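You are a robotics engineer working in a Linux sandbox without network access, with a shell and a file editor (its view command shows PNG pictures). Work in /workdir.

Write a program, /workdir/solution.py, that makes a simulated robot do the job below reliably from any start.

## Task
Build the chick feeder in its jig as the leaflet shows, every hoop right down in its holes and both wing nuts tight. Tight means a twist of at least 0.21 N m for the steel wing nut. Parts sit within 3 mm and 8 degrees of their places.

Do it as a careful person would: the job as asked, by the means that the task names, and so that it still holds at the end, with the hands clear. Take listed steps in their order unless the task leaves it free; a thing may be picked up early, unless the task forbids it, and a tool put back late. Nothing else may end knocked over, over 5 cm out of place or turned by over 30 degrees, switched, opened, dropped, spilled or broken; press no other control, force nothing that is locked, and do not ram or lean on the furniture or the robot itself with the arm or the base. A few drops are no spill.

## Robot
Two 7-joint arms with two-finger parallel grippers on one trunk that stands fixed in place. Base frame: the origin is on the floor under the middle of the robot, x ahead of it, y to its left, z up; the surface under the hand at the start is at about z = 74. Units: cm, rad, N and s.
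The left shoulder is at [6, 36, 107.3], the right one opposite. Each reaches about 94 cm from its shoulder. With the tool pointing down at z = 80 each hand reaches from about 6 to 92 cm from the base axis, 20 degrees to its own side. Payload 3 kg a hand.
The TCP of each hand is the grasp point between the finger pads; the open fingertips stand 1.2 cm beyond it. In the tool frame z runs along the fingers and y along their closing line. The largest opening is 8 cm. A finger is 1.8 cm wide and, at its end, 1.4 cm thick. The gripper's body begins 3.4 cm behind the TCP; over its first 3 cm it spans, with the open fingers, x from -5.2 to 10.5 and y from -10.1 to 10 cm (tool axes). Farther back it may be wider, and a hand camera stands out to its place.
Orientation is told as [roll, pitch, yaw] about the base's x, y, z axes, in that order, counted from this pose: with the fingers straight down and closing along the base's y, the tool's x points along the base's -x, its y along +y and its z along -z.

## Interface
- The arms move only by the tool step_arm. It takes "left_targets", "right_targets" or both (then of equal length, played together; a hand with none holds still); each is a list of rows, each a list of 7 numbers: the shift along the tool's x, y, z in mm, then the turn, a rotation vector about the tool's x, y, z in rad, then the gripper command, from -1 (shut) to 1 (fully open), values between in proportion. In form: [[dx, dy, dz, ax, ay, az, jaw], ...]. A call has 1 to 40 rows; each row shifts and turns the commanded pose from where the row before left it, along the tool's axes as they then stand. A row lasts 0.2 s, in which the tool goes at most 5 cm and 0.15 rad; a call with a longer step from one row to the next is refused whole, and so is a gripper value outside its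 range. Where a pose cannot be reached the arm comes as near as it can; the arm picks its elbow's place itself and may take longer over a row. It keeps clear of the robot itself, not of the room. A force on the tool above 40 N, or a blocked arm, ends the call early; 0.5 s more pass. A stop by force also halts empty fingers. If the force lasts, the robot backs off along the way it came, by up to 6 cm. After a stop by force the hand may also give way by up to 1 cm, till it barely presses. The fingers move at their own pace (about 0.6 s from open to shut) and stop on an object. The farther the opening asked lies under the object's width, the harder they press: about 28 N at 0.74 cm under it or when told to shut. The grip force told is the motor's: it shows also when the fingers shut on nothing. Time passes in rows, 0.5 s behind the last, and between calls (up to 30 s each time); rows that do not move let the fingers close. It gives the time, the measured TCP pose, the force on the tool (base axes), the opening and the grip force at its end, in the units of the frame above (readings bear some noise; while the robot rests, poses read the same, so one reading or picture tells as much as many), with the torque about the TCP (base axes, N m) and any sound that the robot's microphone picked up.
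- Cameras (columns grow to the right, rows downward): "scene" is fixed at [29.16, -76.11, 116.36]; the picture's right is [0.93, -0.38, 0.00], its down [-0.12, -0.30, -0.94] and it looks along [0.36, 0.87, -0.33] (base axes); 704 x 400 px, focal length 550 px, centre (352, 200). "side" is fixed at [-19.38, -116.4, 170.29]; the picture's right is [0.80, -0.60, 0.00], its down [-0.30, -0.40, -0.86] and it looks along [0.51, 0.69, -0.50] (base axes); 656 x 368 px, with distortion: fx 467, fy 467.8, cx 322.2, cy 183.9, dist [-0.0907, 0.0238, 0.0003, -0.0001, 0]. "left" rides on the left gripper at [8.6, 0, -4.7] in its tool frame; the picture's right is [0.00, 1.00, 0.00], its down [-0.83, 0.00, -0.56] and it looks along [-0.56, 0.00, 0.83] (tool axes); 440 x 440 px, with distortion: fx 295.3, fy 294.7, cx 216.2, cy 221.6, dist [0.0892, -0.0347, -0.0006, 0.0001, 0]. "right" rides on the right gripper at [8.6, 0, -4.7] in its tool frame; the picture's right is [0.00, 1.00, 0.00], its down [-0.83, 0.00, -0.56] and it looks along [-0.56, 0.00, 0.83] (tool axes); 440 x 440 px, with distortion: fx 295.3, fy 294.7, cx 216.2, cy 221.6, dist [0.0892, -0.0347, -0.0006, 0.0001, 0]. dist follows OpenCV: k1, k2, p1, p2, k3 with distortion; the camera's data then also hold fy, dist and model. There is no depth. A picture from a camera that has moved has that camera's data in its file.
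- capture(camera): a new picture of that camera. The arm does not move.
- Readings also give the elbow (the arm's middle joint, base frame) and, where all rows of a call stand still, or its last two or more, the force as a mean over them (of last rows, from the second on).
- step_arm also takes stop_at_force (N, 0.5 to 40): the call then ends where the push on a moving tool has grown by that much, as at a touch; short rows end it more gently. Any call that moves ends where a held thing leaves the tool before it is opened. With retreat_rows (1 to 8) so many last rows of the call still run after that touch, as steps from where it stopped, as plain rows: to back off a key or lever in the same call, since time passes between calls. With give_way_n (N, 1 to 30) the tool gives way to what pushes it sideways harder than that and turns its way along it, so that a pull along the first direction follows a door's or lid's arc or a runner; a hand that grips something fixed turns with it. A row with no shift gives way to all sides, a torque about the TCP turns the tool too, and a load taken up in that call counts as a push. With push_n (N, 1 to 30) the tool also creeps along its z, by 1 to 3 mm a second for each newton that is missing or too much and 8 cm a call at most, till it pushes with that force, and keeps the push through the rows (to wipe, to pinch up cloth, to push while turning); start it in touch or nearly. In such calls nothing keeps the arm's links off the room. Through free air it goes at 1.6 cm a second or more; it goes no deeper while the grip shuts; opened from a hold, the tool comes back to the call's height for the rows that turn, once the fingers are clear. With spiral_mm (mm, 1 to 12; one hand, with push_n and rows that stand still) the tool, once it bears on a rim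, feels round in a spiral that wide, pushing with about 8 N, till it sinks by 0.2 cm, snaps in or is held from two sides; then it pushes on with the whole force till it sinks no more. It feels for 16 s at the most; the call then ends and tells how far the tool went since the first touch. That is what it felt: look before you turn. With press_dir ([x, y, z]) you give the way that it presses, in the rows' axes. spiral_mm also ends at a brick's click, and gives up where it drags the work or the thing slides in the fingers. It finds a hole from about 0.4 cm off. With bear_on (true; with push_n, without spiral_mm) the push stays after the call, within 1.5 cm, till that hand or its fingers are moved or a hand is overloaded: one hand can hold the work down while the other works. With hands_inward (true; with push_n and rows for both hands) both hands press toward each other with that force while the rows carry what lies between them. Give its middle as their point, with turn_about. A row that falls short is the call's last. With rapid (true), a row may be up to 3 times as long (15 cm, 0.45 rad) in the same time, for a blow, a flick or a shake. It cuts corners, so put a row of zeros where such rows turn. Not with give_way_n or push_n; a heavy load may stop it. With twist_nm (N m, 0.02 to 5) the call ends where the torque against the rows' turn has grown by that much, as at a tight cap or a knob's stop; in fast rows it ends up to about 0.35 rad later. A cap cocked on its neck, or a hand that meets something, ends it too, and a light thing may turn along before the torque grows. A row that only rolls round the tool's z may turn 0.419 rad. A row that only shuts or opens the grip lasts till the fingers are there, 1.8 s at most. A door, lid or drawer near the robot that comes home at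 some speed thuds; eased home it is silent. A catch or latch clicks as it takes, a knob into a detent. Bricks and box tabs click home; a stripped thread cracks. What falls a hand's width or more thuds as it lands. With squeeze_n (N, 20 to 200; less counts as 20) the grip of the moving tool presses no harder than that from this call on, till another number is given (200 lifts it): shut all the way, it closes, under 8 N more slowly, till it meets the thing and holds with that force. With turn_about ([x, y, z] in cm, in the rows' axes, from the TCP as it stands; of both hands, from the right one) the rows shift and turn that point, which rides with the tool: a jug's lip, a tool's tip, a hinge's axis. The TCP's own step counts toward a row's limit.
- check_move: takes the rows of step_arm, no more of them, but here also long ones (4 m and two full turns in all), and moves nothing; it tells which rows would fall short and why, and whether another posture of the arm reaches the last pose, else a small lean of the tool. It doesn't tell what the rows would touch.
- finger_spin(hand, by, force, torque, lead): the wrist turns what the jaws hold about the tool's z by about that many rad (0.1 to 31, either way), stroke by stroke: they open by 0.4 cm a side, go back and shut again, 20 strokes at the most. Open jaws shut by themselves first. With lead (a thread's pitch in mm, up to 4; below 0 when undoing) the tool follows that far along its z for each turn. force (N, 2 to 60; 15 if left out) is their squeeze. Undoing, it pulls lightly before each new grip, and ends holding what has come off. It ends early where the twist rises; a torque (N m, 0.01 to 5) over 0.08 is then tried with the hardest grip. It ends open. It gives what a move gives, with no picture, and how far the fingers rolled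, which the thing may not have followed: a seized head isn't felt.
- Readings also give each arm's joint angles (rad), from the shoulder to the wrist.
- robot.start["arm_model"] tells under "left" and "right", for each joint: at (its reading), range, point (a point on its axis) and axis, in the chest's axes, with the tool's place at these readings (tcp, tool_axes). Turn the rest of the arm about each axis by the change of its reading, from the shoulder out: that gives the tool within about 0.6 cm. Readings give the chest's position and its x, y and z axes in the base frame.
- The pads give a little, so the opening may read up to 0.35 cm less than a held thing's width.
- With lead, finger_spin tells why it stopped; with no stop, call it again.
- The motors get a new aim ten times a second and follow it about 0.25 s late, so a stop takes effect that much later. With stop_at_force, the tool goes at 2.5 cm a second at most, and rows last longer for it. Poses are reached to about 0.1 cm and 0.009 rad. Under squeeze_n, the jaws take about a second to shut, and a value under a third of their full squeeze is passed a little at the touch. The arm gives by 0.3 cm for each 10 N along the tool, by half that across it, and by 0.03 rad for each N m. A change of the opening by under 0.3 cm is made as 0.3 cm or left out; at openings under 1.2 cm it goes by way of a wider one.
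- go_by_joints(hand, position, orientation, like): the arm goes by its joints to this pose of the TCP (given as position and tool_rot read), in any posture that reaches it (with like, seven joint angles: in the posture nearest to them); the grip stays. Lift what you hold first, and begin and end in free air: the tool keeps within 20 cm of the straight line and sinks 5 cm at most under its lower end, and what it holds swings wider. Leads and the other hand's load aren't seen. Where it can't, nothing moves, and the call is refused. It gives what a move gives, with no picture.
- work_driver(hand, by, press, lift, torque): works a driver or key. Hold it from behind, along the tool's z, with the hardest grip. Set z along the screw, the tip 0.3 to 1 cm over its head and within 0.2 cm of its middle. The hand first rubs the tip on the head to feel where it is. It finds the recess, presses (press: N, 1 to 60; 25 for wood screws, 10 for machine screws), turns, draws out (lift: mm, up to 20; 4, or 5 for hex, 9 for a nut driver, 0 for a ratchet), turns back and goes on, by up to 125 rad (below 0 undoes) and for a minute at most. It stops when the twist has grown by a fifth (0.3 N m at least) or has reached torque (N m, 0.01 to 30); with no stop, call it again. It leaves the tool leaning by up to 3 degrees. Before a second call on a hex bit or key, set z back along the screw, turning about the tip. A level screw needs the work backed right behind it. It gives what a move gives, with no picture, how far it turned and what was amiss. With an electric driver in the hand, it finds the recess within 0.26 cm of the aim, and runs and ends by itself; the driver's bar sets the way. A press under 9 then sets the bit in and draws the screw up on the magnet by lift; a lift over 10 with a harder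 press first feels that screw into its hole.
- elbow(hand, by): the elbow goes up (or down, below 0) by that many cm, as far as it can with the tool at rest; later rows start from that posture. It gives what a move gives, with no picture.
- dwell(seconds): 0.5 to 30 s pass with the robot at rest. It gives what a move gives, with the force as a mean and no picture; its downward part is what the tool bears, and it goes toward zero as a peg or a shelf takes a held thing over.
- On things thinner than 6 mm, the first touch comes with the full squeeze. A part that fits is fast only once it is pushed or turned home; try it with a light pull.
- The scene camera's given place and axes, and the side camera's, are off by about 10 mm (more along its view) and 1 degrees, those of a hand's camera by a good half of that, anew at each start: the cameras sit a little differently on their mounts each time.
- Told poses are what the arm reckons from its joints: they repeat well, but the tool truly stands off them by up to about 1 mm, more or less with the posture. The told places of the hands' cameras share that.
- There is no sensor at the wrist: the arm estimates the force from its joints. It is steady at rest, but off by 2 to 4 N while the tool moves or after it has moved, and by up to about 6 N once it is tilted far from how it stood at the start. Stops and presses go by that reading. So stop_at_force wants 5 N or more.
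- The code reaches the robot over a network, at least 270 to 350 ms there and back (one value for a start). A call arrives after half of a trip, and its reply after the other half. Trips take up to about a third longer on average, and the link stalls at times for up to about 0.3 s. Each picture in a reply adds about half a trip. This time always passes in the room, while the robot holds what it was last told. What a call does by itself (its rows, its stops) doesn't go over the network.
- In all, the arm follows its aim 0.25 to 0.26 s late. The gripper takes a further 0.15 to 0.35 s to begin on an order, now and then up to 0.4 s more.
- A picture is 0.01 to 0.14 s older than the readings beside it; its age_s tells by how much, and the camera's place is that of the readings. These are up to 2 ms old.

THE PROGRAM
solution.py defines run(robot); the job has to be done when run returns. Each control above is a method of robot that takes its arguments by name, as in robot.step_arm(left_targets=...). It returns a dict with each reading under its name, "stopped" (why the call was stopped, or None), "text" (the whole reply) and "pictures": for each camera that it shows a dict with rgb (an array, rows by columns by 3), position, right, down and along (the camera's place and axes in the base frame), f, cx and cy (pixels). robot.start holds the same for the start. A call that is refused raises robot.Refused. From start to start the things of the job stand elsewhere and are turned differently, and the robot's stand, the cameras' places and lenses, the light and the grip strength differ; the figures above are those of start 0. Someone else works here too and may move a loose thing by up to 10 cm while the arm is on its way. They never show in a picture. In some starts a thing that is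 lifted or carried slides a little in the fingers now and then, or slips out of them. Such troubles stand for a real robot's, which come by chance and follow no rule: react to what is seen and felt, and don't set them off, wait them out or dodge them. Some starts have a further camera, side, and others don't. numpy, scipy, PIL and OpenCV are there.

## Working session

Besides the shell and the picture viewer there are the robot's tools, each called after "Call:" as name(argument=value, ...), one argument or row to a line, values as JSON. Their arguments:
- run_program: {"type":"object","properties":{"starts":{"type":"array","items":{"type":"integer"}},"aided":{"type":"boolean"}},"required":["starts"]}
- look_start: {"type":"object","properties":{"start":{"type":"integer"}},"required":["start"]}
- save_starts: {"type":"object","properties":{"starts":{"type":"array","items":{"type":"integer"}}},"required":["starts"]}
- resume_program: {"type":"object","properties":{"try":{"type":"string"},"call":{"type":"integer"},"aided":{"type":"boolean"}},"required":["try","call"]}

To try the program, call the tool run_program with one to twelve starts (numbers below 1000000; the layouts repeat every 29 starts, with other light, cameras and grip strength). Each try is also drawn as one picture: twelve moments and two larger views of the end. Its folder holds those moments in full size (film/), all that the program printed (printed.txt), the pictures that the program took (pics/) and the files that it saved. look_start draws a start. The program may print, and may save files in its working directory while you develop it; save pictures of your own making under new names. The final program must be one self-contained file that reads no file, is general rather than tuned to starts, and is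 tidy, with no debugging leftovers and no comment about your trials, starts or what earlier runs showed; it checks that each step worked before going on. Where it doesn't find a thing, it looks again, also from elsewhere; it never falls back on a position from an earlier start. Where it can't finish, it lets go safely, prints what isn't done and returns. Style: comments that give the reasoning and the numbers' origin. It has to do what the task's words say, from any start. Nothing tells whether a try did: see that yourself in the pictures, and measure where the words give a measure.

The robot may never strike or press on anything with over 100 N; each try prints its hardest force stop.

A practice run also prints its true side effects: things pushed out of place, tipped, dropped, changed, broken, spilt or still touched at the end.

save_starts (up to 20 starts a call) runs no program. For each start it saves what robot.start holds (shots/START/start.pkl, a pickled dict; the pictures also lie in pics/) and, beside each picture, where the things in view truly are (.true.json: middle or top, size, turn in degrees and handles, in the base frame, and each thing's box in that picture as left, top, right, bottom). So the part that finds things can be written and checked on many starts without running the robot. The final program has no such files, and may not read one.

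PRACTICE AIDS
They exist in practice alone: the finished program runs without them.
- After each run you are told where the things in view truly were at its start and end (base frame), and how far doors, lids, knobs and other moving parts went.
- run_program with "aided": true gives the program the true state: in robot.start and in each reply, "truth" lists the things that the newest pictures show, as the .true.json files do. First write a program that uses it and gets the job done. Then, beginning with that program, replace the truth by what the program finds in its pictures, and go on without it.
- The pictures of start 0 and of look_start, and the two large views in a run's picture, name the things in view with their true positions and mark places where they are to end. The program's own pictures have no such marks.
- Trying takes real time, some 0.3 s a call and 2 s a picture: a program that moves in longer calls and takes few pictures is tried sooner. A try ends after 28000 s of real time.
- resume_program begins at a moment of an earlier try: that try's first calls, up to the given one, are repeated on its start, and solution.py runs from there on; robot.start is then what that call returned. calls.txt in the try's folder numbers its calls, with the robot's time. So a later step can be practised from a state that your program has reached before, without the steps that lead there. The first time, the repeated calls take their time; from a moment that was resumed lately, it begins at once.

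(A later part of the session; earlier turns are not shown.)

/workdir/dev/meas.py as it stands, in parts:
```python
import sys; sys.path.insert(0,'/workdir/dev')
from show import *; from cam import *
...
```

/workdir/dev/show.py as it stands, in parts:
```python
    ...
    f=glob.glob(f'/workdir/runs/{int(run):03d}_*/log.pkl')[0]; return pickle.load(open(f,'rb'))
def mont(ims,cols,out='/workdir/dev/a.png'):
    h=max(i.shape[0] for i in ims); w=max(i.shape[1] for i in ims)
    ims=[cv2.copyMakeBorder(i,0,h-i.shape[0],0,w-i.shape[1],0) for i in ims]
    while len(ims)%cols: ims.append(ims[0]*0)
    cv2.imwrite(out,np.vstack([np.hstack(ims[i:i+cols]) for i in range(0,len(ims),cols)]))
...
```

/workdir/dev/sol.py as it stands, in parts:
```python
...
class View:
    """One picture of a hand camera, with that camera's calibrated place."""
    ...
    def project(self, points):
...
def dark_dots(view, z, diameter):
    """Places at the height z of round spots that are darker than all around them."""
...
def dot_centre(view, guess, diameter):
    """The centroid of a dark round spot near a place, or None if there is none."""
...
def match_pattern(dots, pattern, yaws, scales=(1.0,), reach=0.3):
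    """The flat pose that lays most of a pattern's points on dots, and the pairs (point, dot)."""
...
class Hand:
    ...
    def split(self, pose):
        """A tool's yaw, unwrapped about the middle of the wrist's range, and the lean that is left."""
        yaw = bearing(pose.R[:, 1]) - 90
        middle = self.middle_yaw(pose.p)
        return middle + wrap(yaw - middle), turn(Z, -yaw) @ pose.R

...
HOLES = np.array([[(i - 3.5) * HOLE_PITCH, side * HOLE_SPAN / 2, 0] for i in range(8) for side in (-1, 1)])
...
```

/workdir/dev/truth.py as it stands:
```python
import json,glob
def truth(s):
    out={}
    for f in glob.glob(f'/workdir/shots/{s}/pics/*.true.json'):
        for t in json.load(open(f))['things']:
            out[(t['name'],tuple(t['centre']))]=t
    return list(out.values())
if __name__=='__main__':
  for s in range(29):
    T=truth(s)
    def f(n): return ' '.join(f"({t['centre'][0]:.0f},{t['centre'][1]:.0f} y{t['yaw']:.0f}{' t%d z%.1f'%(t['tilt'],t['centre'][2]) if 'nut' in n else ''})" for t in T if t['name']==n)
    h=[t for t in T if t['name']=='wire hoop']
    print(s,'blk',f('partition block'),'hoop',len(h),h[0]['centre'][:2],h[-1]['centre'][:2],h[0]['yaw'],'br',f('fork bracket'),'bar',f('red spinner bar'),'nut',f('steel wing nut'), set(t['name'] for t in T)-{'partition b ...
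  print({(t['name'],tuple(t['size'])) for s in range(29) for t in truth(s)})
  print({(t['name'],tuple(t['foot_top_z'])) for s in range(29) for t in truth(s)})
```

Call:
run_program(
  starts=[0,3,8,14,27,9],
  aided=true,
)

```text
start 0: the program ran to its end; ended at 90 s after 56 calls; force stops 0; side effects: none; picture: runs/010_start0/film.png
truly, at the start (base frame, cm): trough partition middle [52.9, 24.0, 77.2], turned -100.0 degrees; trough partition middle [52.2, 20.1, 77.2], turned -100.0 degrees; wire hoop middle [82.2, 28.4, 77.5], turned -91.0 degrees; wire hoop middle [82.1, 25.1, 77.5], turned -91.0 degrees; wire hoop middle [82.0, 21.9, 77.5], turned -91.0 degrees; wire hoop middle [82.0, 18.7, 77.5], turned -91.0 degrees; wire hoop middle [81.9, 15.5, 77.5], turned -91.0 degrees; wire hoop middle [81.8, 12.4, 77.5], turned -91.0 degrees; wire hoop middle [81.8, 9.1, 77.5], turned -91.0 degrees; wire hoop middle [81.7, 6.0, 77.5], turned -91.0 degrees; fork bracket middle [48.6, -26.8, 80.2], turned 18.0 degrees; fork bracket middle [61.9, -33.5, 80.2], turned -109.0 degrees; red spinner bar middle [82.6, -13.4, 74.8], turned -93.0 degrees; steel wing nut middle [72.2, -2.3, 75.0], turned -84.0 degrees; steel wing nut middle [71.8, -13.7, 74.7], turned 79.0 degrees; partition block middle [52.6, 22.1, 75.0], turned -100.0 degrees
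truly, at the end (base frame, cm): trough partition middle [52.9, 24.0, 77.2], turned -100.0 degrees; trough partition middle [52.2, 20.1, 77.2], turned -100.0 degrees; wire hoop middle [82.2, 28.4, 77.5], turned -91.0 degrees; wire hoop middle [82.1, 25.1, 77.5], turned -91.0 degrees; wire hoop middle [82.0, 21.9, 77.5], turned -91.0 degrees; wire hoop middle [82.0, 18.7, 77.5], turned -91.0 degrees; wire hoop middle [81.9, 15.5, 77.5], turned -91.0 degrees; wire hoop middle [81.8, 12.4, 77.5], turned -91.0 degrees; wire hoop middle [81.8, 9.1, 77.5], turned -91.0 degrees; wire hoop middle [81.7, 6.0, 77.5], turned -91.0 degrees; fork bracket middle [48.6, -26.8, 80.2], turned 18.0 degrees; fork bracket middle [61.9, -33.5, 80.2], turned -109.0 degrees; red spinner bar middle [82.6, -13.4, 74.8], turned -93.0 degrees; steel wing nut middle [72.2, -2.3, 75.0], turned -84.0 degrees; steel wing nut middle [71.8, -13.7, 74.7], turned 79.0 degrees; feeder trough middle [64.0, -2.0, 77.3], turned -90.0 degrees
(array([64.054,  1.233, 79.4  ]), 90.60819988628255) 15
right 0 [-0.01  0.02 -0.03] [0.433 0.764 0.143 1.311 0.033 1.299 0.532] None
right 0 [-0.04 -0.05 -0.06] [ 0.588  0.543 -0.026  1.625  0.23   0.946  1.655] None
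right 0 [-0.06 -0.05 -0.09] [ 0.389  0.447  0.197  1.822 -0.113  0.885  0.021] None
right 16 [-0.06 -0.03 -0.06] [ 0.424  0.66   0.25   1.405 -0.346  1.302 -0.632] None
right 0 [-0.01 -0.04 -0.02] [ 0.347  0.529  0.353  1.669 -0.634  0.99  -1.435] None
right 0 [-0.07 -0.   -0.07] [ 0.506  0.365  0.134  1.848 -0.061  0.932  0.668] None
right [64.04  -2.717 80.865] 90.53848866162774 [ 0.     0.     0.     0.008 -0.004 -0.001] 0.06787177697323443
left 16 [0.03 0.03 0.12] [ 0.361  0.787  0.274  1.251 -0.054  1.342  0.6  ] None
left 16 [0.09 0.03 0.06] [0.503 0.559 0.099 1.562 0.138 0.99  1.74 ] None
left 16 [0.08 0.02 0.13] [ 0.3    0.463  0.323  1.77  -0.18   0.937  0.089] None
left 16 [ 0.04 -0.01  0.02] [ 0.37   0.7    0.363  1.321 -0.407  1.377 -0.597] None
left 16 [-0.   -0.05  0.03] [ 0.257  0.567  0.504  1.607 -0.709  1.07  -1.396] None
left 16 [-0.03 -0.02  0.01] [ 0.405  0.38   0.269  1.794 -0.12   0.979  0.726] None
left [64.08  -1.943 79.454] 89.71732614277322 [ 0.426  0.37   0.258  0.001  0.002 -0.003] 0.07048978603687317

start 3: the program ran to its end; ended at 88 s after 56 calls; force stops 0; side effects: none; picture: runs/010_start3/film.png
truly, at the start (base frame, cm): trough partition middle [64.1, 24.0, 77.2], turned -113.0 degrees; trough partition middle [62.5, 20.3, 77.2], turned -113.0 degrees; wire hoop middle [80.1, 24.4, 77.5], turned -100.0 degrees; wire hoop middle [79.5, 21.1, 77.5], turned -100.0 degrees; wire hoop middle [79.0, 18.0, 77.5], turned -100.0 degrees; wire hoop middle [78.4, 14.8, 77.5], turned -100.0 degrees; wire hoop middle [77.8, 11.7, 77.5], turned -100.0 degrees; wire hoop middle [77.3, 8.6, 77.5], turned -100.0 degrees; wire hoop middle [76.7, 5.4, 77.5], turned -100.0 degrees; wire hoop middle [76.1, 2.3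, 77.5], turned -100.0 degrees; fork bracket middle [74.8, -9.2, 80.2], turned -75.0 degrees; fork bracket middle [46.8, -8.6, 80.2], turned -168.0 degrees; red spinner bar middle [64.8, -33.0, 74.8], turned -4.0 degrees; steel wing nut middle [71.9, -19.2, 74.7], turned 57.0 degrees; steel wing nut middle [81.8, -26.7, 74.7], turned -88.0 degrees; feeder trough middle [64.0, -7.0, 77.3], turned -90.0 degrees
truly, at the end (base frame, cm): trough partition middle [64.1, 24.0, 77.2], turned -113.0 degrees; trough partition middle [62.5, 20.3, 77.2], turned -113.0 degrees; wire hoop middle [80.1, 24.4, 77.5], turned -100.0 degrees; wire hoop middle [79.5, 21.1, 77.5], turned -100.0 degrees; wire hoop middle [79.0, 18.0, 77.5], turned -100.0 degrees; wire hoop middle [78.4, 14.8, 77.5], turned -100.0 degrees; wire hoop middle [77.8, 11.7, 77.5], turned -100.0 degrees; wire hoop middle [77.3, 8.6, 77.5], turned -100.0 degrees; wire hoop middle [76.7, 5.4, 77.5], turned -100.0 degrees; wire hoop middle [76.1, 2.3, 77.5], turned -100.0 degrees; fork bracket middle [74.8, -9.2, 80.2], turned -75.0 degrees; fork bracket middle [46.8, -8.6, 80.2], turned -168.0 degrees; red spinner bar middle [64.8, -33.0, 74.8], turned -4.0 degrees; steel wing nut middle [71.9, -19.2, 74.7], turned 57.0 degrees; steel wing nut middle [81.8, -26.7, 74.7], turned -88.0 degrees; feeder trough middle [64.0, -7.0, 77.3], turned -90.0 degrees
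(array([63.635, -6.77 , 79.4  ]), 90.39681897796608) 16
right 16 [ 0.01 -0.01  0.1 ] [0.325 0.618 0.136 1.555 0.037 1.21  0.428] None
right 16 [-0.04 -0.09  0.05] [ 0.478  0.419 -0.014  1.815  0.232  0.902  1.548] None
right 16 [-0.03 -0.04 -0.02] [ 0.284  0.326  0.182  2.005 -0.08   0.813 -0.101] None
right 16 [ 0.   -0.01 -0.02] [ 0.316  0.504  0.232  1.66  -0.337  1.182 -0.709] None
right 16 [-0.01 -0.05  0.01] [ 0.232  0.382  0.332  1.894 -0.613  0.859 -1.511] None
right 16 [-0.04  0.01 -0.02] [ 0.375  0.234  0.15   2.042 -0.04   0.866  0.552] None
right [64.016 -7.022 79.329] 90.62610122962403 [-0.34  -0.177 -0.392 -0.013  0.005 -0.002] 0.1478107550156551
left 16 [0.07 0.03 0.06] [ 0.452  0.904  0.239  1.08  -0.037  1.382  0.632] None
left 16 [ 0.03  0.01 -0.01] [0.586 0.653 0.061 1.449 0.155 0.995 1.772] None
left 16 [0.09 0.04 0.01] [ 0.387  0.552  0.293  1.669 -0.188  0.942  0.138] None
left 16 [0.01 0.   0.01] [ 0.466  0.812  0.33   1.164 -0.408  1.417 -0.571] None
left 16 [-0.02 -0.01 -0.07] [ 0.391  0.661  0.426  1.473 -0.693  1.101 -1.381] None
left 16 [-0.    0.02 -0.01] [ 0.497  0.476  0.23   1.686 -0.126  0.99   0.775] None
left [63.983 -6.997 79.317] 90.28035496464588 [ 0.147  0.052  1.061 -0.007 -0.001 -0.015] 0.10793516277854565

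start 8: the program ran to its end; ended at 88 s after 56 calls; force stops 0; side effects: none; picture: runs/010_start8/film.png
truly, at the start (base frame, cm): trough partition middle [53.3, 16.1, 77.2], turned -128.0 degrees; trough partition middle [50.8, 12.9, 77.2], turned -128.0 degrees; wire hoop middle [78.7, 29.3, 77.5], turned -91.0 degrees; wire hoop middle [78.6, 26.0, 77.5], turned -91.0 degrees; wire hoop middle [78.6, 22.8, 77.5], turned -91.0 degrees; wire hoop middle [78.5, 19.6, 77.5], turned -91.0 degrees; wire hoop middle [78.5, 16.4, 77.5], turned -91.0 degrees; wire hoop middle [78.4, 13.3, 77.5], turned -91.0 degrees; wire hoop middle [78.3, 10.0, 77.5], turned -91.0 degrees; wire hoop middle [78.3, 6.9, 77.5], turned -91.0 degrees; fork bracket middle [76.8, -16.3, 80.2], turned 107.0 degrees; fork bracket middle [50.8, -11.7, 80.2], turned -136.0 degrees; red spinner bar middle [80.1, -36.7, 74.8], turned -174.0 degrees; steel wing nut middle [72.8, 0.0, 74.7], turned -117.0 degrees; steel wing nut middle [78.1, -27.4, 74.7], turned 47.0 degrees; partition block middle [52.1, 14.5, 75.0], turned -128.0 degrees
truly, at the end (base frame, cm): trough partition middle [53.3, 16.1, 77.2], turned -128.0 degrees; trough partition middle [50.8, 12.9, 77.2], turned -128.0 degrees; wire hoop middle [78.7, 29.3, 77.5], turned -91.0 degrees; wire hoop middle [78.6, 26.0, 77.5], turned -91.0 degrees; wire hoop middle [78.6, 22.8, 77.5], turned -91.0 degrees; wire hoop middle [78.5, 19.6, 77.5], turned -91.0 degrees; wire hoop middle [78.5, 16.4, 77.5], turned -91.0 degrees; wire hoop middle [78.4, 13.3, 77.5], turned -91.0 degrees; wire hoop middle [78.3, 10.0, 77.5], turned -91.0 degrees; wire hoop middle [78.3, 6.9, 77.5], turned -91.0 degrees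; fork bracket middle [76.8, -16.3, 80.2], turned 107.0 degrees; fork bracket middle [50.8, -11.7, 80.2], turned -136.0 degrees; red spinner bar middle [80.1, -36.7, 74.8], turned -174.0 degrees; steel wing nut middle [72.8, 0.0, 74.7], turned -117.0 degrees; steel wing nut middle [78.1, -27.4, 74.7], turned 47.0 degrees; feeder trough middle [64.0, -2.0, 77.3], turned -90.0 degrees
(array([63.069, -2.05 , 79.4  ]), 91.02270730665292) 16
right 16 [-0.03  0.   -0.  ] [0.36  0.674 0.18  1.47  0.019 1.236 0.506] None
right 16 [-0.03 -0.01  0.08] [0.52  0.468 0.016 1.742 0.208 0.908 1.637] None
right 16 [-0.05 -0.01  0.04] [ 0.321  0.375  0.225  1.93  -0.115  0.846 -0.003] None
right 16 [ 0.04 -0.08  0.01] [ 0.353  0.571  0.276  1.557 -0.354  1.236 -0.644] None
right 16 [ 0.01 -0.03  0.04] [ 0.274  0.449  0.377  1.796 -0.639  0.93  -1.443] None
right 16 [ 0.01 -0.04  0.01] [ 0.429  0.291  0.175  1.958 -0.07   0.895  0.639] None
right [64.01  -2.052 79.32 ] 90.4466755447999 [-0.029  0.767  0.484 -0.001  0.002  0.009] 0.14713310339753605
left 16 [-0.    0.03  0.04] [ 0.379  0.787  0.236  1.283 -0.028  1.309  0.571] None
left 16 [-0.01 -0.05 -0.06] [0.527 0.564 0.061 1.595 0.169 0.953 1.703] None
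left 16 [-0.04  0.02 -0.01] [ 0.321  0.466  0.286  1.805 -0.164  0.89   0.068] None
left 16 [-0.03 -0.02 -0.09] [ 0.379  0.691  0.33   1.374 -0.393  1.326 -0.602] None
left 16 [-0.03 -0.06 -0.05] [ 0.3    0.56   0.431  1.639 -0.681  1.023 -1.41 ] None
left 16 [-0.05  0.01 -0.01] [ 0.454  0.382  0.202  1.827 -0.093  0.941  0.702] None
left [63.983 -2.033 79.398] 89.60512979210395 [-0.396  0.191 -1.155  0.001 -0.005  0.003] 0.08182650494089216

start 14: the program ran to its end; ended at 90 s after 56 calls; force stops 0; side effects: none; picture: runs/010_start14/film.png
truly, at the start (base frame, cm): trough partition middle [69.4, 38.9, 77.2], turned -118.0 degrees; trough partition middle [67.6, 35.3, 77.2], turned -118.0 degrees; wire hoop middle [80.2, 29.6, 77.5], turned -88.0 degrees; wire hoop middle [80.3, 26.3, 77.5], turned -88.0 degrees; wire hoop middle [80.4, 23.1, 77.5], turned -88.0 degrees; wire hoop middle [80.5, 19.9, 77.5], turned -88.0 degrees; wire hoop middle [80.7, 16.7, 77.5], turned -88.0 degrees; wire hoop middle [80.8, 13.6, 77.5], turned -88.0 degrees; wire hoop middle [80.9, 10.3, 77.5], turned -88.0 degrees; wire hoop middle [81.0, 7.2, 77.5], turned -88.0 degrees; fork bracket middle [40.9, -8.0, 80.2], turned 174.0 degrees; fork bracket middle [70.3, -28.9, 80.2], turned -71.0 degrees; red spinner bar middle [76.8, -20.4, 74.8], turned 94.0 degrees; steel wing nut middle [83.1, -1.2, 74.7], turned 174.0 degrees; steel wing nut middle [71.7, -13.9, 74.7], turned 97.0 degrees; partition block middle [68.5, 37.1, 75.0], turned -118.0 degrees
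truly, at the end (base frame, cm): trough partition middle [69.4, 38.9, 77.2], turned -118.0 degrees; trough partition middle [67.6, 35.3, 77.2], turned -118.0 degrees; wire hoop middle [80.2, 29.6, 77.5], turned -88.0 degrees; wire hoop middle [80.3, 26.3, 77.5], turned -88.0 degrees; wire hoop middle [80.4, 23.1, 77.5], turned -88.0 degrees; wire hoop middle [80.5, 19.9, 77.5], turned -88.0 degrees; wire hoop middle [80.7, 16.7, 77.5], turned -88.0 degrees; wire hoop middle [80.8, 13.6, 77.5], turned -88.0 degrees; wire hoop middle [80.9, 10.3, 77.5], turned -88.0 degrees; wire hoop middle [81.0, 7.2, 77.5], turned -88.0 degrees; fork bracket middle [40.9, -8.0, 80.2], turned 174.0 degrees; fork bracket middle [70.3, -28.9, 80.2], turned -71.0 degrees; red spinner bar middle [76.8, -20.4, 74.8], turned 94.0 degrees; steel wing nut middle [83.1, -1.2, 74.7], turned 174.0 degrees; steel wing nut middle [71.7, -13.9, 74.7], turned 97.0 degrees; feeder trough middle [64.0, 3.0, 77.3], turned -90.0 degrees
(array([64.025,  3.534, 79.4  ]), 89.84320302792118) 16
right 16 [-0.04 -0.   -0.03] [0.459 0.813 0.148 1.225 0.033 1.333 0.56 ] None
right 16 [-0.   -0.01 -0.03] [ 0.618  0.586 -0.028  1.555  0.22   0.969  1.698] None
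right 16 [-0.06  0.03 -0.01] [ 0.417  0.48   0.204  1.766 -0.122  0.904  0.061] None
right 16 [-0.06 -0.01 -0.02] [ 0.456  0.709  0.255  1.325 -0.349  1.335 -0.611] None
right 16 [-0.09 -0.01 -0.01] [ 0.38   0.571  0.358  1.602 -0.639  1.021 -1.417] None
right 16 [-0.06 -0.    0.02] [ 0.536  0.4    0.133  1.794 -0.061  0.944  0.696] None
right [63.983  3.068 79.344] 90.48647700623494 [-0.343 -0.155  0.394 -0.004  0.    -0.01 ] 0.0772892479657088
left 16 [-0.03 -0.1  -0.  ] [ 0.288  0.698  0.255  1.442 -0.04   1.251  0.517] None
left 16 [-0.01  0.05  0.  ] [0.433 0.48  0.093 1.728 0.166 0.913 1.634] None
left 16 [-0.04  0.    0.01] [ 0.23   0.393  0.3    1.916 -0.152  0.853 -0.003] None
left 16 [-0.08 -0.01  0.02] [ 0.284  0.586  0.344  1.546 -0.401  1.244 -0.641] None
left 16 [-0.01 -0.03 -0.03] [ 0.166  0.476  0.482  1.782 -0.695  0.953 -1.435] None
left 16 [-0.11  0.06  0.05] [ 0.318  0.298  0.267  1.958 -0.098  0.894  0.635] None
left [64.011  3.006 79.305] 89.55571265143452 [-0.347  0.089  0.495 -0.003  0.001  0.007] 0.08521648800210357

start 27: the program ran to its end; ended at 89 s after 56 calls; force stops 0; side effects: none; picture: runs/010_start27/film.png
truly, at the start (base frame, cm): trough partition middle [62.7, 13.1, 77.2], turned -80.0 degrees; trough partition middle [63.4, 9.2, 77.2], turned -80.0 degrees; wire hoop middle [78.4, 11.5, 77.5], turned -95.0 degrees; wire hoop middle [78.1, 8.2, 77.5], turned -95.0 degrees; wire hoop middle [77.9, 5.1, 77.5], turned -95.0 degrees; wire hoop middle [77.6, 1.9, 77.5], turned -95.0 degrees; wire hoop middle [77.3, -1.3, 77.5], turned -95.0 degrees; wire hoop middle [77.1, -4.4, 77.5], turned -95.0 degrees; wire hoop middle [76.8, -7.7, 77.5], turned -95.0 degrees; wire hoop middle [76.6, -10.8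, 77.5], turned -95.0 degrees; fork bracket middle [72.8, -43.1, 80.2], turned 63.0 degrees; fork bracket middle [53.5, -41.3, 80.2], turned 90.0 degrees; red spinner bar middle [84.1, -35.0, 74.8], turned -87.0 degrees; steel wing nut middle [78.2, -24.8, 74.7], turned -37.0 degrees; steel wing nut middle [73.7, -29.9, 74.7], turned 166.0 degrees; feeder trough middle [64.0, -17.0, 77.3], turned -90.0 degrees
truly, at the end (base frame, cm): trough partition middle [62.7, 13.1, 77.2], turned -80.0 degrees; trough partition middle [63.4, 9.2, 77.2], turned -80.0 degrees; wire hoop middle [78.4, 11.5, 77.5], turned -95.0 degrees; wire hoop middle [78.1, 8.2, 77.5], turned -95.0 degrees; wire hoop middle [77.9, 5.1, 77.5], turned -95.0 degrees; wire hoop middle [77.6, 1.9, 77.5], turned -95.0 degrees; wire hoop middle [77.3, -1.3, 77.5], turned -95.0 degrees; wire hoop middle [77.1, -4.4, 77.5], turned -95.0 degrees; wire hoop middle [76.8, -7.7, 77.5], turned -95.0 degrees; wire hoop middle [76.6, -10.8, 77.5], turned -95.0 degrees; fork bracket middle [72.8, -43.1, 80.2], turned 63.0 degrees; fork bracket middle [53.5, -41.3, 80.2], turned 90.0 degrees; red spinner bar middle [84.1, -35.0, 74.8], turned -87.0 degrees; steel wing nut middle [78.2, -24.8, 74.7], turned -37.0 degrees; steel wing nut middle [73.7, -29.9, 74.7], turned 166.0 degrees; partition block middle [63.0, 11.2, 75.0], turned -80.0 degrees
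(array([ 64.332, -17.787,  79.4  ]), 90.04059042476337) 16
right 16 [-0.05  0.04  0.13] [0.173 0.518 0.126 1.712 0.012 1.168 0.281] None
right 16 [-0.08  0.01  0.08] [0.3   0.321 0.002 1.958 0.225 0.878 1.379] None
right 16 [-0.01 -0.02  0.03] [ 0.124  0.237  0.159  2.135 -0.052  0.77  -0.3  ] None
right 16 [-0.07 -0.02 -0.03] [ 0.166  0.382  0.202  1.852 -0.347  1.077 -0.85 ] None
right 16 [-0.05  0.05  0.07] [ 0.082  0.257  0.286  2.082 -0.59   0.716 -1.66 ] None
right 16 [-0.09  0.01  0.02] [ 0.194  0.124  0.148  2.194 -0.026  0.82   0.361] None
right [ 63.933 -17.014  79.294] 90.14668993806184 [ 0.584 -0.302  0.696  0.002 -0.001 -0.003] 0.12210823702251616
left 16 [-0.82  2.89  1.48] [ 0.623  1.243  0.204  0.422 -0.035  1.67   0.709] None
left 16 [-0.9   2.9   1.47] [ 0.717  0.77  -0.003  1.215  0.178  1.087  1.861] None
left 16 [-0.94  2.9   1.34] [ 0.553  0.641  0.227  1.475 -0.176  1.033  0.211] None
left 16 [-0.89  2.88  1.43] [ 0.663  1.051  0.248  0.684 -0.37   1.632 -0.565] None
left 16 [-0.97  2.91  1.52] [ 0.59   0.778  0.328  1.211 -0.635  1.22  -1.381] None
left 16 [-0.93  2.98  1.34] [ 0.696  0.578  0.11   1.477 -0.077  1.08   0.831] None
left [ 63.865 -17.043  79.281] 89.5443601152242 [ 0.976  0.011 -0.325 -0.003  0.001  0.006] 0.07257762146534219

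start 9: the program ran to its end; ended at 88 s after 56 calls; force stops 0; side effects: none; picture: runs/010_start9/film.png
truly, at the start (base frame, cm): trough partition middle [57.1, 26.2, 77.2], turned -83.0 degrees; trough partition middle [57.5, 22.2, 77.2], turned -83.0 degrees; wire hoop middle [76.6, 20.3, 77.5], turned -101.0 degrees; wire hoop middle [76.0, 17.0, 77.5], turned -101.0 degrees; wire hoop middle [75.4, 13.9, 77.5], turned -101.0 degrees; wire hoop middle [74.8, 10.7, 77.5], turned -101.0 degrees; wire hoop middle [74.2, 7.6, 77.5], turned -101.0 degrees; wire hoop middle [73.6, 4.5, 77.5], turned -101.0 degrees; wire hoop middle [73.0, 1.3, 77.5], turned -101.0 degrees; wire hoop middle [72.5, -1.8, 77.5], turned -101.0 degrees; fork bracket middle [53.2, -39.6, 80.2], turned -31.0 degrees; fork bracket middle [71.7, -36.8, 80.2], turned -152.0 degrees; red spinner bar middle [44.7, -1.4, 74.8], turned 74.0 degrees; steel wing nut middle [72.0, -15.8, 74.7], turned 60.0 degrees; steel wing nut middle [72.5, -26.9, 74.7], turned -145.0 degrees; partition block middle [57.3, 24.2, 75.0], turned -83.0 degrees
truly, at the end (base frame, cm): trough partition middle [57.1, 26.2, 77.2], turned -83.0 degrees; trough partition middle [57.5, 22.2, 77.2], turned -83.0 degrees; wire hoop middle [76.6, 20.3, 77.5], turned -101.0 degrees; wire hoop middle [76.0, 17.0, 77.5], turned -101.0 degrees; wire hoop middle [75.4, 13.9, 77.5], turned -101.0 degrees; wire hoop middle [74.8, 10.7, 77.5], turned -101.0 degrees; wire hoop middle [74.2, 7.6, 77.5], turned -101.0 degrees; wire hoop middle [73.6, 4.5, 77.5], turned -101.0 degrees; wire hoop middle [73.0, 1.3, 77.5], turned -101.0 degrees; wire hoop middle [72.5, -1.8, 77.5], turned -101.0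 degrees; fork bracket middle [53.2, -39.6, 80.2], turned -31.0 degrees; fork bracket middle [71.7, -36.8, 80.2], turned -152.0 degrees; red spinner bar middle [44.7, -1.4, 74.8], turned 74.0 degrees; steel wing nut middle [72.0, -15.8, 74.7], turned 60.0 degrees; steel wing nut middle [72.5, -26.9, 74.7], turned -145.0 degrees; feeder trough middle [59.0, -7.0, 77.3], turned -90.0 degrees
(array([58.822, -7.473, 79.4  ]), 89.4617285796325) 16
right 16 [-0.02  0.03 -0.05] [0.351 0.478 0.124 1.787 0.063 1.114 0.429] None
right 16 [-0.02 -0.03  0.04] [0.494 0.291 0.002 2.014 0.239 0.819 1.559] None
right 16 [-0.03 -0.06 -0.02] [ 0.333  0.206  0.155  2.18  -0.051  0.759 -0.093] None
right 16 [-0.06 -0.05 -0.08] [ 0.353  0.37   0.204  1.866 -0.304  1.112 -0.684] None
right 16 [-0.06 -0.04  0.05] [ 0.288  0.251  0.286  2.073 -0.578  0.799 -1.478] None
right 16 [-0.07 -0.01  0.04] [ 0.389  0.11   0.166  2.211 -0.023  0.819  0.572] None
right [58.968 -6.913 79.226] 89.49246366715987 [ 0.477  0.334 -1.066  0.004  0.004 -0.002] 0.12697536361015693
left 16 [-0.08 -0.01  0.05] [ 0.447  0.731  0.257  1.393 -0.01   1.243  0.663] None
left 16 [-0.01  0.06  0.  ] [0.613 0.522 0.075 1.67  0.164 0.901 1.801] None
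left 16 [-0.08 -0.01 -0.01] [ 0.414  0.436  0.298  1.857 -0.169  0.871  0.182] None
left 16 [-0.02  0.07 -0.01] [ 0.454  0.66   0.349  1.428 -0.38   1.323 -0.506] None
left 16 [-0.03  0.03 -0.01] [ 0.384  0.543  0.449  1.667 -0.675  1.047 -1.311] None
left 16 [-0.08  0.05  0.02] [ 0.541  0.36   0.225  1.868 -0.098  0.922  0.815] None
left [58.949 -7.02  79.41 ] 90.18478961131095 [-0.138 -0.239  0.851 -0.007 -0.002 -0.003] 0.0975934580256137
```

```bash
cd /workdir; ls runs; ls -la --time-style=full-iso runs/01*/log.pkl
```

```text
003_start2
004_start2
005_start2
006_start2
007_start2
008_start2
009_start2
010_start0
010_start14
010_start27
010_start3
010_start8
010_start9
-rw-r--r-- 1 agent agent 14599217 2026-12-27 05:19:32.335481208 +0000 runs/010_start0/log.pkl
-rw-r--r-- 1 agent agent 14599344 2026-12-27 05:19:20.545413881 +0000 runs/010_start14/log.pkl
-rw-r--r-- 1 agent agent 14599355 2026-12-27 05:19:22.351480787 +0000 runs/010_start27/log.pkl
-rw-r--r-- 1 agent agent 14599343 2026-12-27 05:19:20.715480718 +0000 runs/010_start3/log.pkl
-rw-r--r-- 1 agent agent 14599346 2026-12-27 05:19:31.775481184 +0000 runs/010_start8/log.pkl
-rw-r--r-- 1 agent agent 14599345 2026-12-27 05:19:20.563480711 +0000 runs/010_start9/log.pkl
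```

```bash
cd /workdir
cat > dev/u.py <<'E'
import sys,pickle,glob,cv2,numpy as np
sys.path.insert(0,'/workdir/dev')
from sol import *
from truth import truth
np.set_printoptions(suppress=True,precision=3,linewidth=200)
def load(run,start=None):
    f=glob.glob(f'/workdir/runs/{int(run):03d}_start{"*" if start is None else start}/log.pkl')[0]; return pickle.load(open(f,'rb'))
def starts(run): return sorted(int(f.split('start')[1].split('/')[0]) for f in glob.glob(f'/workdir/runs/{int(run):03d}_start*/log.pkl'))
def mont(ims,cols,out='/workdir/dev/a.png'):
    ims=[cv2.cvtColor(i,cv2.COLOR_GRAY2BGR) if i.ndim==2 else i for i in ims]
    h=max(i.shape[0] for i in ims); w=max(i.shape[1] for i in ims)
    ims=[cv2.copyMakeBorder(i,0,h-i.shape[0],0,w-i.shape[1],0) for i in ims]
    while len(ims)%cols: ims.append(ims[0]*0)
    cv2.imwrite(out,np.vstack([np.hstack(ims[i:i+cols]) for i in range(0,len(ims),cols)]))
def V(l,mount=None): return View(l['pic'],l['mount'] if mount is None else mount,l['open'])
def draw(v,pts=(),sc=1.,box=None,txt='',gam=.8,pts2=()):
    im=v.rgb[:,:,::-1]; x0=y0=0
    if box is not None:
        x0,y0,x1,y1=[int(b) for b in box]; im=cv2.getRectSubPix(np.ascontiguousarray(im),(x1-x0,y1-y0),((x0+x1-1)/2,(y0+y1-1)/2))
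    im=cv2.resize(im,None,fx=sc,fy=sc,interpolation=cv2.INTER_CUBIC if sc>=1 else cv2.INTER_AREA)
    im=(255*(im/255.)**gam).astype(np.uint8)
    for P,col in ((pts,(0,255,0)),(pts2,(0,0,255))):
      if len(P):
        for u in v.project(np.array(P).reshape(-1,3)):
            c=(u-[x0,y0]+.5)*sc-.5; cv2.circle(im,(int(c[0]*16),int(c[1]*16)),12,col,-1,cv2.LINE_AA,4)
    if txt: cv2.putText(im,txt,(3,13),0,.45,(0,255,255),1)
    return im
def around(v,p,half): u=v.project(p); return (u[0]-half,u[1]-half,u[0]+half,u[1]+half)
E
cp dev/u.py dev/u_.py; rm dev/u_.py; python3 - <<'E'
import sys; sys.path.insert(0,'/workdir/dev')
from u import *
L=load(10,0); ims=[]
for i in (4,5,6):
    v=V(L[i]); D=dark_dots(v,79.4,.45); print(len(D))
    pose,pairs=match_pattern(D,HOLES,np.arange(80,100,1.5),(.97,1,1.03)); print(pose.p,len(pairs),sum(dot_centre(v,d,.45) is not None for _,d in pairs))
    ims.append(draw(v,D,1.3))
mont(ims,3)
E
```

```text
96
[64.054  1.233 79.4  ] 15 15
87
[64.184  2.071 79.4  ] 6 4
95
[64.333  3.3   79.4  ] 7 6
```

View /workdir/dev/a.png

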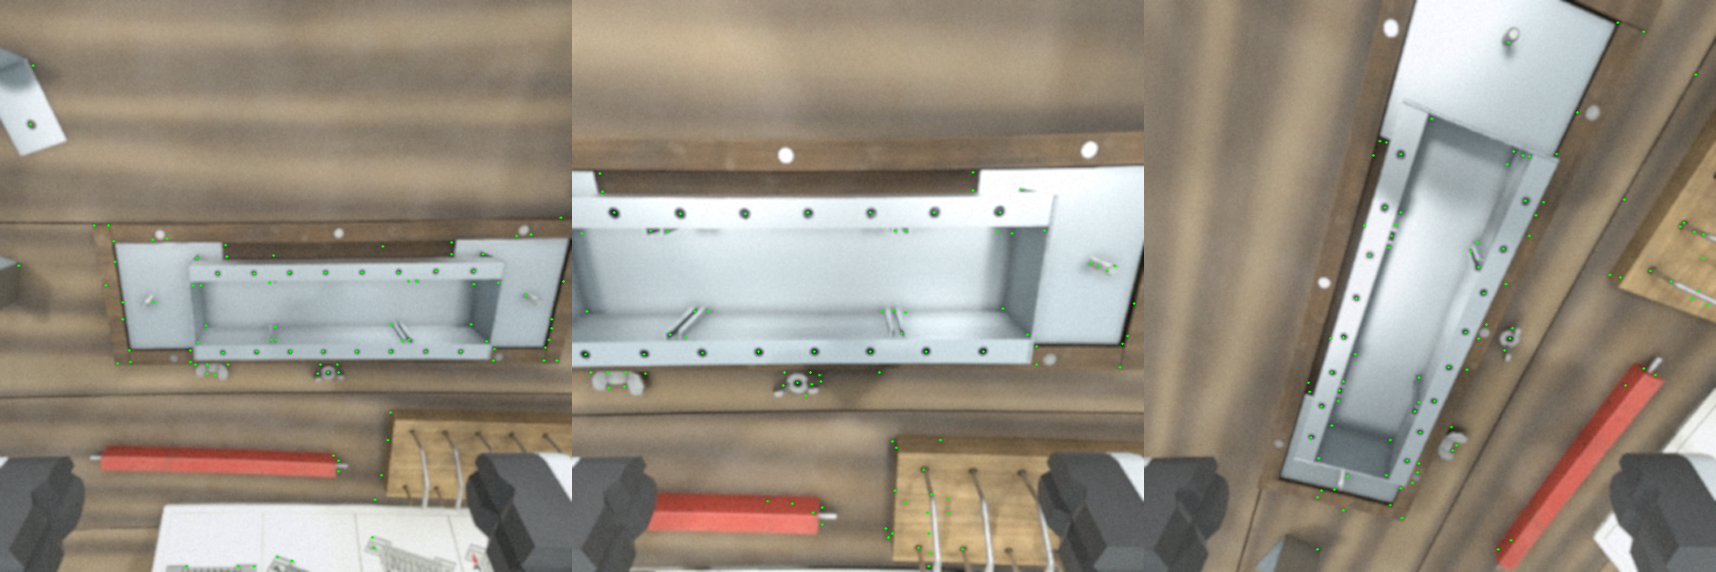

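```bash
cd /workdir && ls -la . src dev && cat dev/build.sh dev/harness.py dev/u.py
```

```text
.:
total 60
drwxr-xr-x  9 agent agent  4096 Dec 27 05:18 .
drwxr-xr-x 22 root  root   4096 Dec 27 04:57 ..
drwxr-xr-x  2 agent agent  4096 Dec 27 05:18 __pycache__
drwxr-xr-x  2 agent agent  4096 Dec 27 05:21 dev
drwxr-xr-x  2 agent agent  4096 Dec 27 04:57 pics
drwxr-xr-x 15 agent agent  4096 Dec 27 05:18 runs
drwxr-xr-x 31 agent agent  4096 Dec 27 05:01 shots
-rw-r--r--  1 agent agent 17836 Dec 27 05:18 solution.py
drwxr-xr-x  2 agent agent  4096 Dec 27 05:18 src
drwxr-xr-x  3 agent agent  4096 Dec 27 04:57 start0

dev:
total 8412
drwxr-xr-x 2 agent agent    4096 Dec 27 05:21 .
drwxr-xr-x 9 agent agent    4096 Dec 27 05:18 ..
-rw-r--r-- 1 agent agent 1277750 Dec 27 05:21 a.png
-rwxr-xr-x 1 agent agent     196 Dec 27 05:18 build.sh
-rw-r--r-- 1 agent agent    1437 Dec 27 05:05 cal5.py
-rw-r--r-- 1 agent agent    2678 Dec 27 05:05 cam.py
-rw-r--r-- 1 agent agent     685 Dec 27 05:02 e1.py
-rw-r--r-- 1 agent agent    1696 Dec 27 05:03 e2.py
-rw-r--r-- 1 agent agent    1437 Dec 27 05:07 e3.py
-rw-r--r-- 1 agent agent    1404 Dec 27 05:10 e4.py
-rw-r--r-- 1 agent agent    1172 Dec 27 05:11 e5.py
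-rw-r--r-- 1 agent agent    1338 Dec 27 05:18 e6.py
-rw-r--r-- 1 agent agent     884 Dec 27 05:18 harness.py
-rw-r--r-- 1 agent agent    3696 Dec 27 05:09 lib0.py
-rw-r--r-- 1 agent agent 3731352 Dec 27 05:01 m0.png
-rw-r--r-- 1 agent agent 3509954 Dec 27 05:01 m1.png
-rw-r--r-- 1 agent agent     639 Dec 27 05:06 meas.py
-rw-r--r-- 1 agent agent     671 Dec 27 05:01 mont.py
-rw-r--r-- 1 agent agent    1158 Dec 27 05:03 show.py
-rw-r--r-- 1 agent agent   15614 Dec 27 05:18 sol.py
-rw-r--r-- 1 agent agent    1001 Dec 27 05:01 truth.py
-rw-r--r-- 1 agent agent    1743 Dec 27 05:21 u.py
-rw-r--r-- 1 agent agent     224 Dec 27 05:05 x5.npy

src:
total 32
drwxr-xr-x 2 agent agent 4096 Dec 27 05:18 .
drwxr-xr-x 9 agent agent 4096 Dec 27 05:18 ..
-rw-r--r-- 1 agent agent 2885 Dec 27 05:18 10_base.py
-rw-r--r-- 1 agent agent 6069 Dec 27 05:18 20_view.py
-rw-r--r-- 1 agent agent 4563 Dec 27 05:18 30_hand.py
-rw-r--r-- 1 agent agent 2097 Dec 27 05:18 40_trough.py
#!/bin/bash
cd /workdir; if [ -n "$1" ]; then cat src/*.py dev/harness.py dev/$1.py > solution.py; else cat src/*.py > solution.py; fi
cat src/*.py > dev/sol.py; python3 -m py_compile solution.py


# ---- dev harness
import pickle, time
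np.set_printoptions(suppress=True,precision=3,linewidth=200)
LOG=[]; TAG=['']
_look=Hand.look
def _logged(s):
    r=s.robot.capture(camera=s.side); pic=r['pictures'][s.side]
    import sys
    LOG.append(dict(tag=TAG[0] or sys._getframe(1).f_code.co_name,side=s.side,pic=pic,p=s.pose.p,R=s.pose.R,q=s.joints,open=s.opening,truth=r.get('truth'),mount=s.mount.copy(),t=s.reply['time_s'],trough=None if s.trough is None else (s.trough.p,s.trough.R)))
    s.truth=r.get('truth')
    return View(pic,s.mount,s.opening)
Hand.look=_logged
def show(s,tag=''):
    print(tag,s.side[0],'t%.0f'%s.reply['time_s'],s.pose.p,np.round(np.degrees(s.reply[s.side+'_tool_rot']),1),'F',s.force,'M',s.moment,'op',s.opening,(s.reply['stopped'] or '')[:90])
def dump(): pickle.dump(LOG,open('log.pkl','wb'))
def run(robot):
    try: main(robot)
    finally: dump()
import sys,pickle,glob,cv2,numpy as np
sys.path.insert(0,'/workdir/dev')
from sol import *
from truth import truth
np.set_printoptions(suppress=True,precision=3,linewidth=200)
def load(run,start=None):
    f=glob.glob(f'/workdir/runs/{int(run):03d}_start{"*" if start is None else start}/log.pkl')[0]; return pickle.load(open(f,'rb'))
def starts(run): return sorted(int(f.split('start')[1].split('/')[0]) for f in glob.glob(f'/workdir/runs/{int(run):03d}_start*/log.pkl'))
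def mont(ims,cols,out='/workdir/dev/a.png'):
    ims=[cv2.cvtColor(i,cv2.COLOR_GRAY2BGR) if i.ndim==2 else i for i in ims]
    h=max(i.shape[0] for i in ims); w=max(i.shape[1] for i in ims)
    ims=[cv2.copyMakeBorder(i,0,h-i.shape[0],0,w-i.shape[1],0) for i in ims]
    while len(ims)%cols: ims.append(ims[0]*0)
    cv2.imwrite(out,np.vstack([np.hstack(ims[i:i+cols]) for i in range(0,len(ims),cols)]))
def V(l,mount=None): return View(l['pic'],l['mount'] if mount is None else mount,l['open'])
def draw(v,pts=(),sc=1.,box=None,txt='',gam=.8,pts2=()):
    im=v.rgb[:,:,::-1]; x0=y0=0
    if box is not None:
        x0,y0,x1,y1=[int(b) for b in box]; im=cv2.getRectSubPix(np.ascontiguousarray(im),(x1-x0,y1-y0),((x0+x1-1)/2,(y0+y1-1)/2))
    im=cv2.resize(im,None,fx=sc,fy=sc,interpolation=cv2.INTER_CUBIC if sc>=1 else cv2.INTER_AREA)
    im=(255*(im/255.)**gam).astype(np.uint8)
    for P,col in ((pts,(0,255,0)),(pts2,(0,0,255))):
      if len(P):
        for u in v.project(np.array(P).reshape(-1,3)):
            c=(u-[x0,y0]+.5)*sc-.5; cv2.circle(im,(int(c[0]*16),int(c[1]*16)),12,col,-1,cv2.LINE_AA,4)
    if txt: cv2.putText(im,txt,(3,13),0,.45,(0,255,255),1)
    return im
def around(v,p,half): u=v.project(p); return (u[0]-half,u[1]-half,u[0]+half,u[1]+half)
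```

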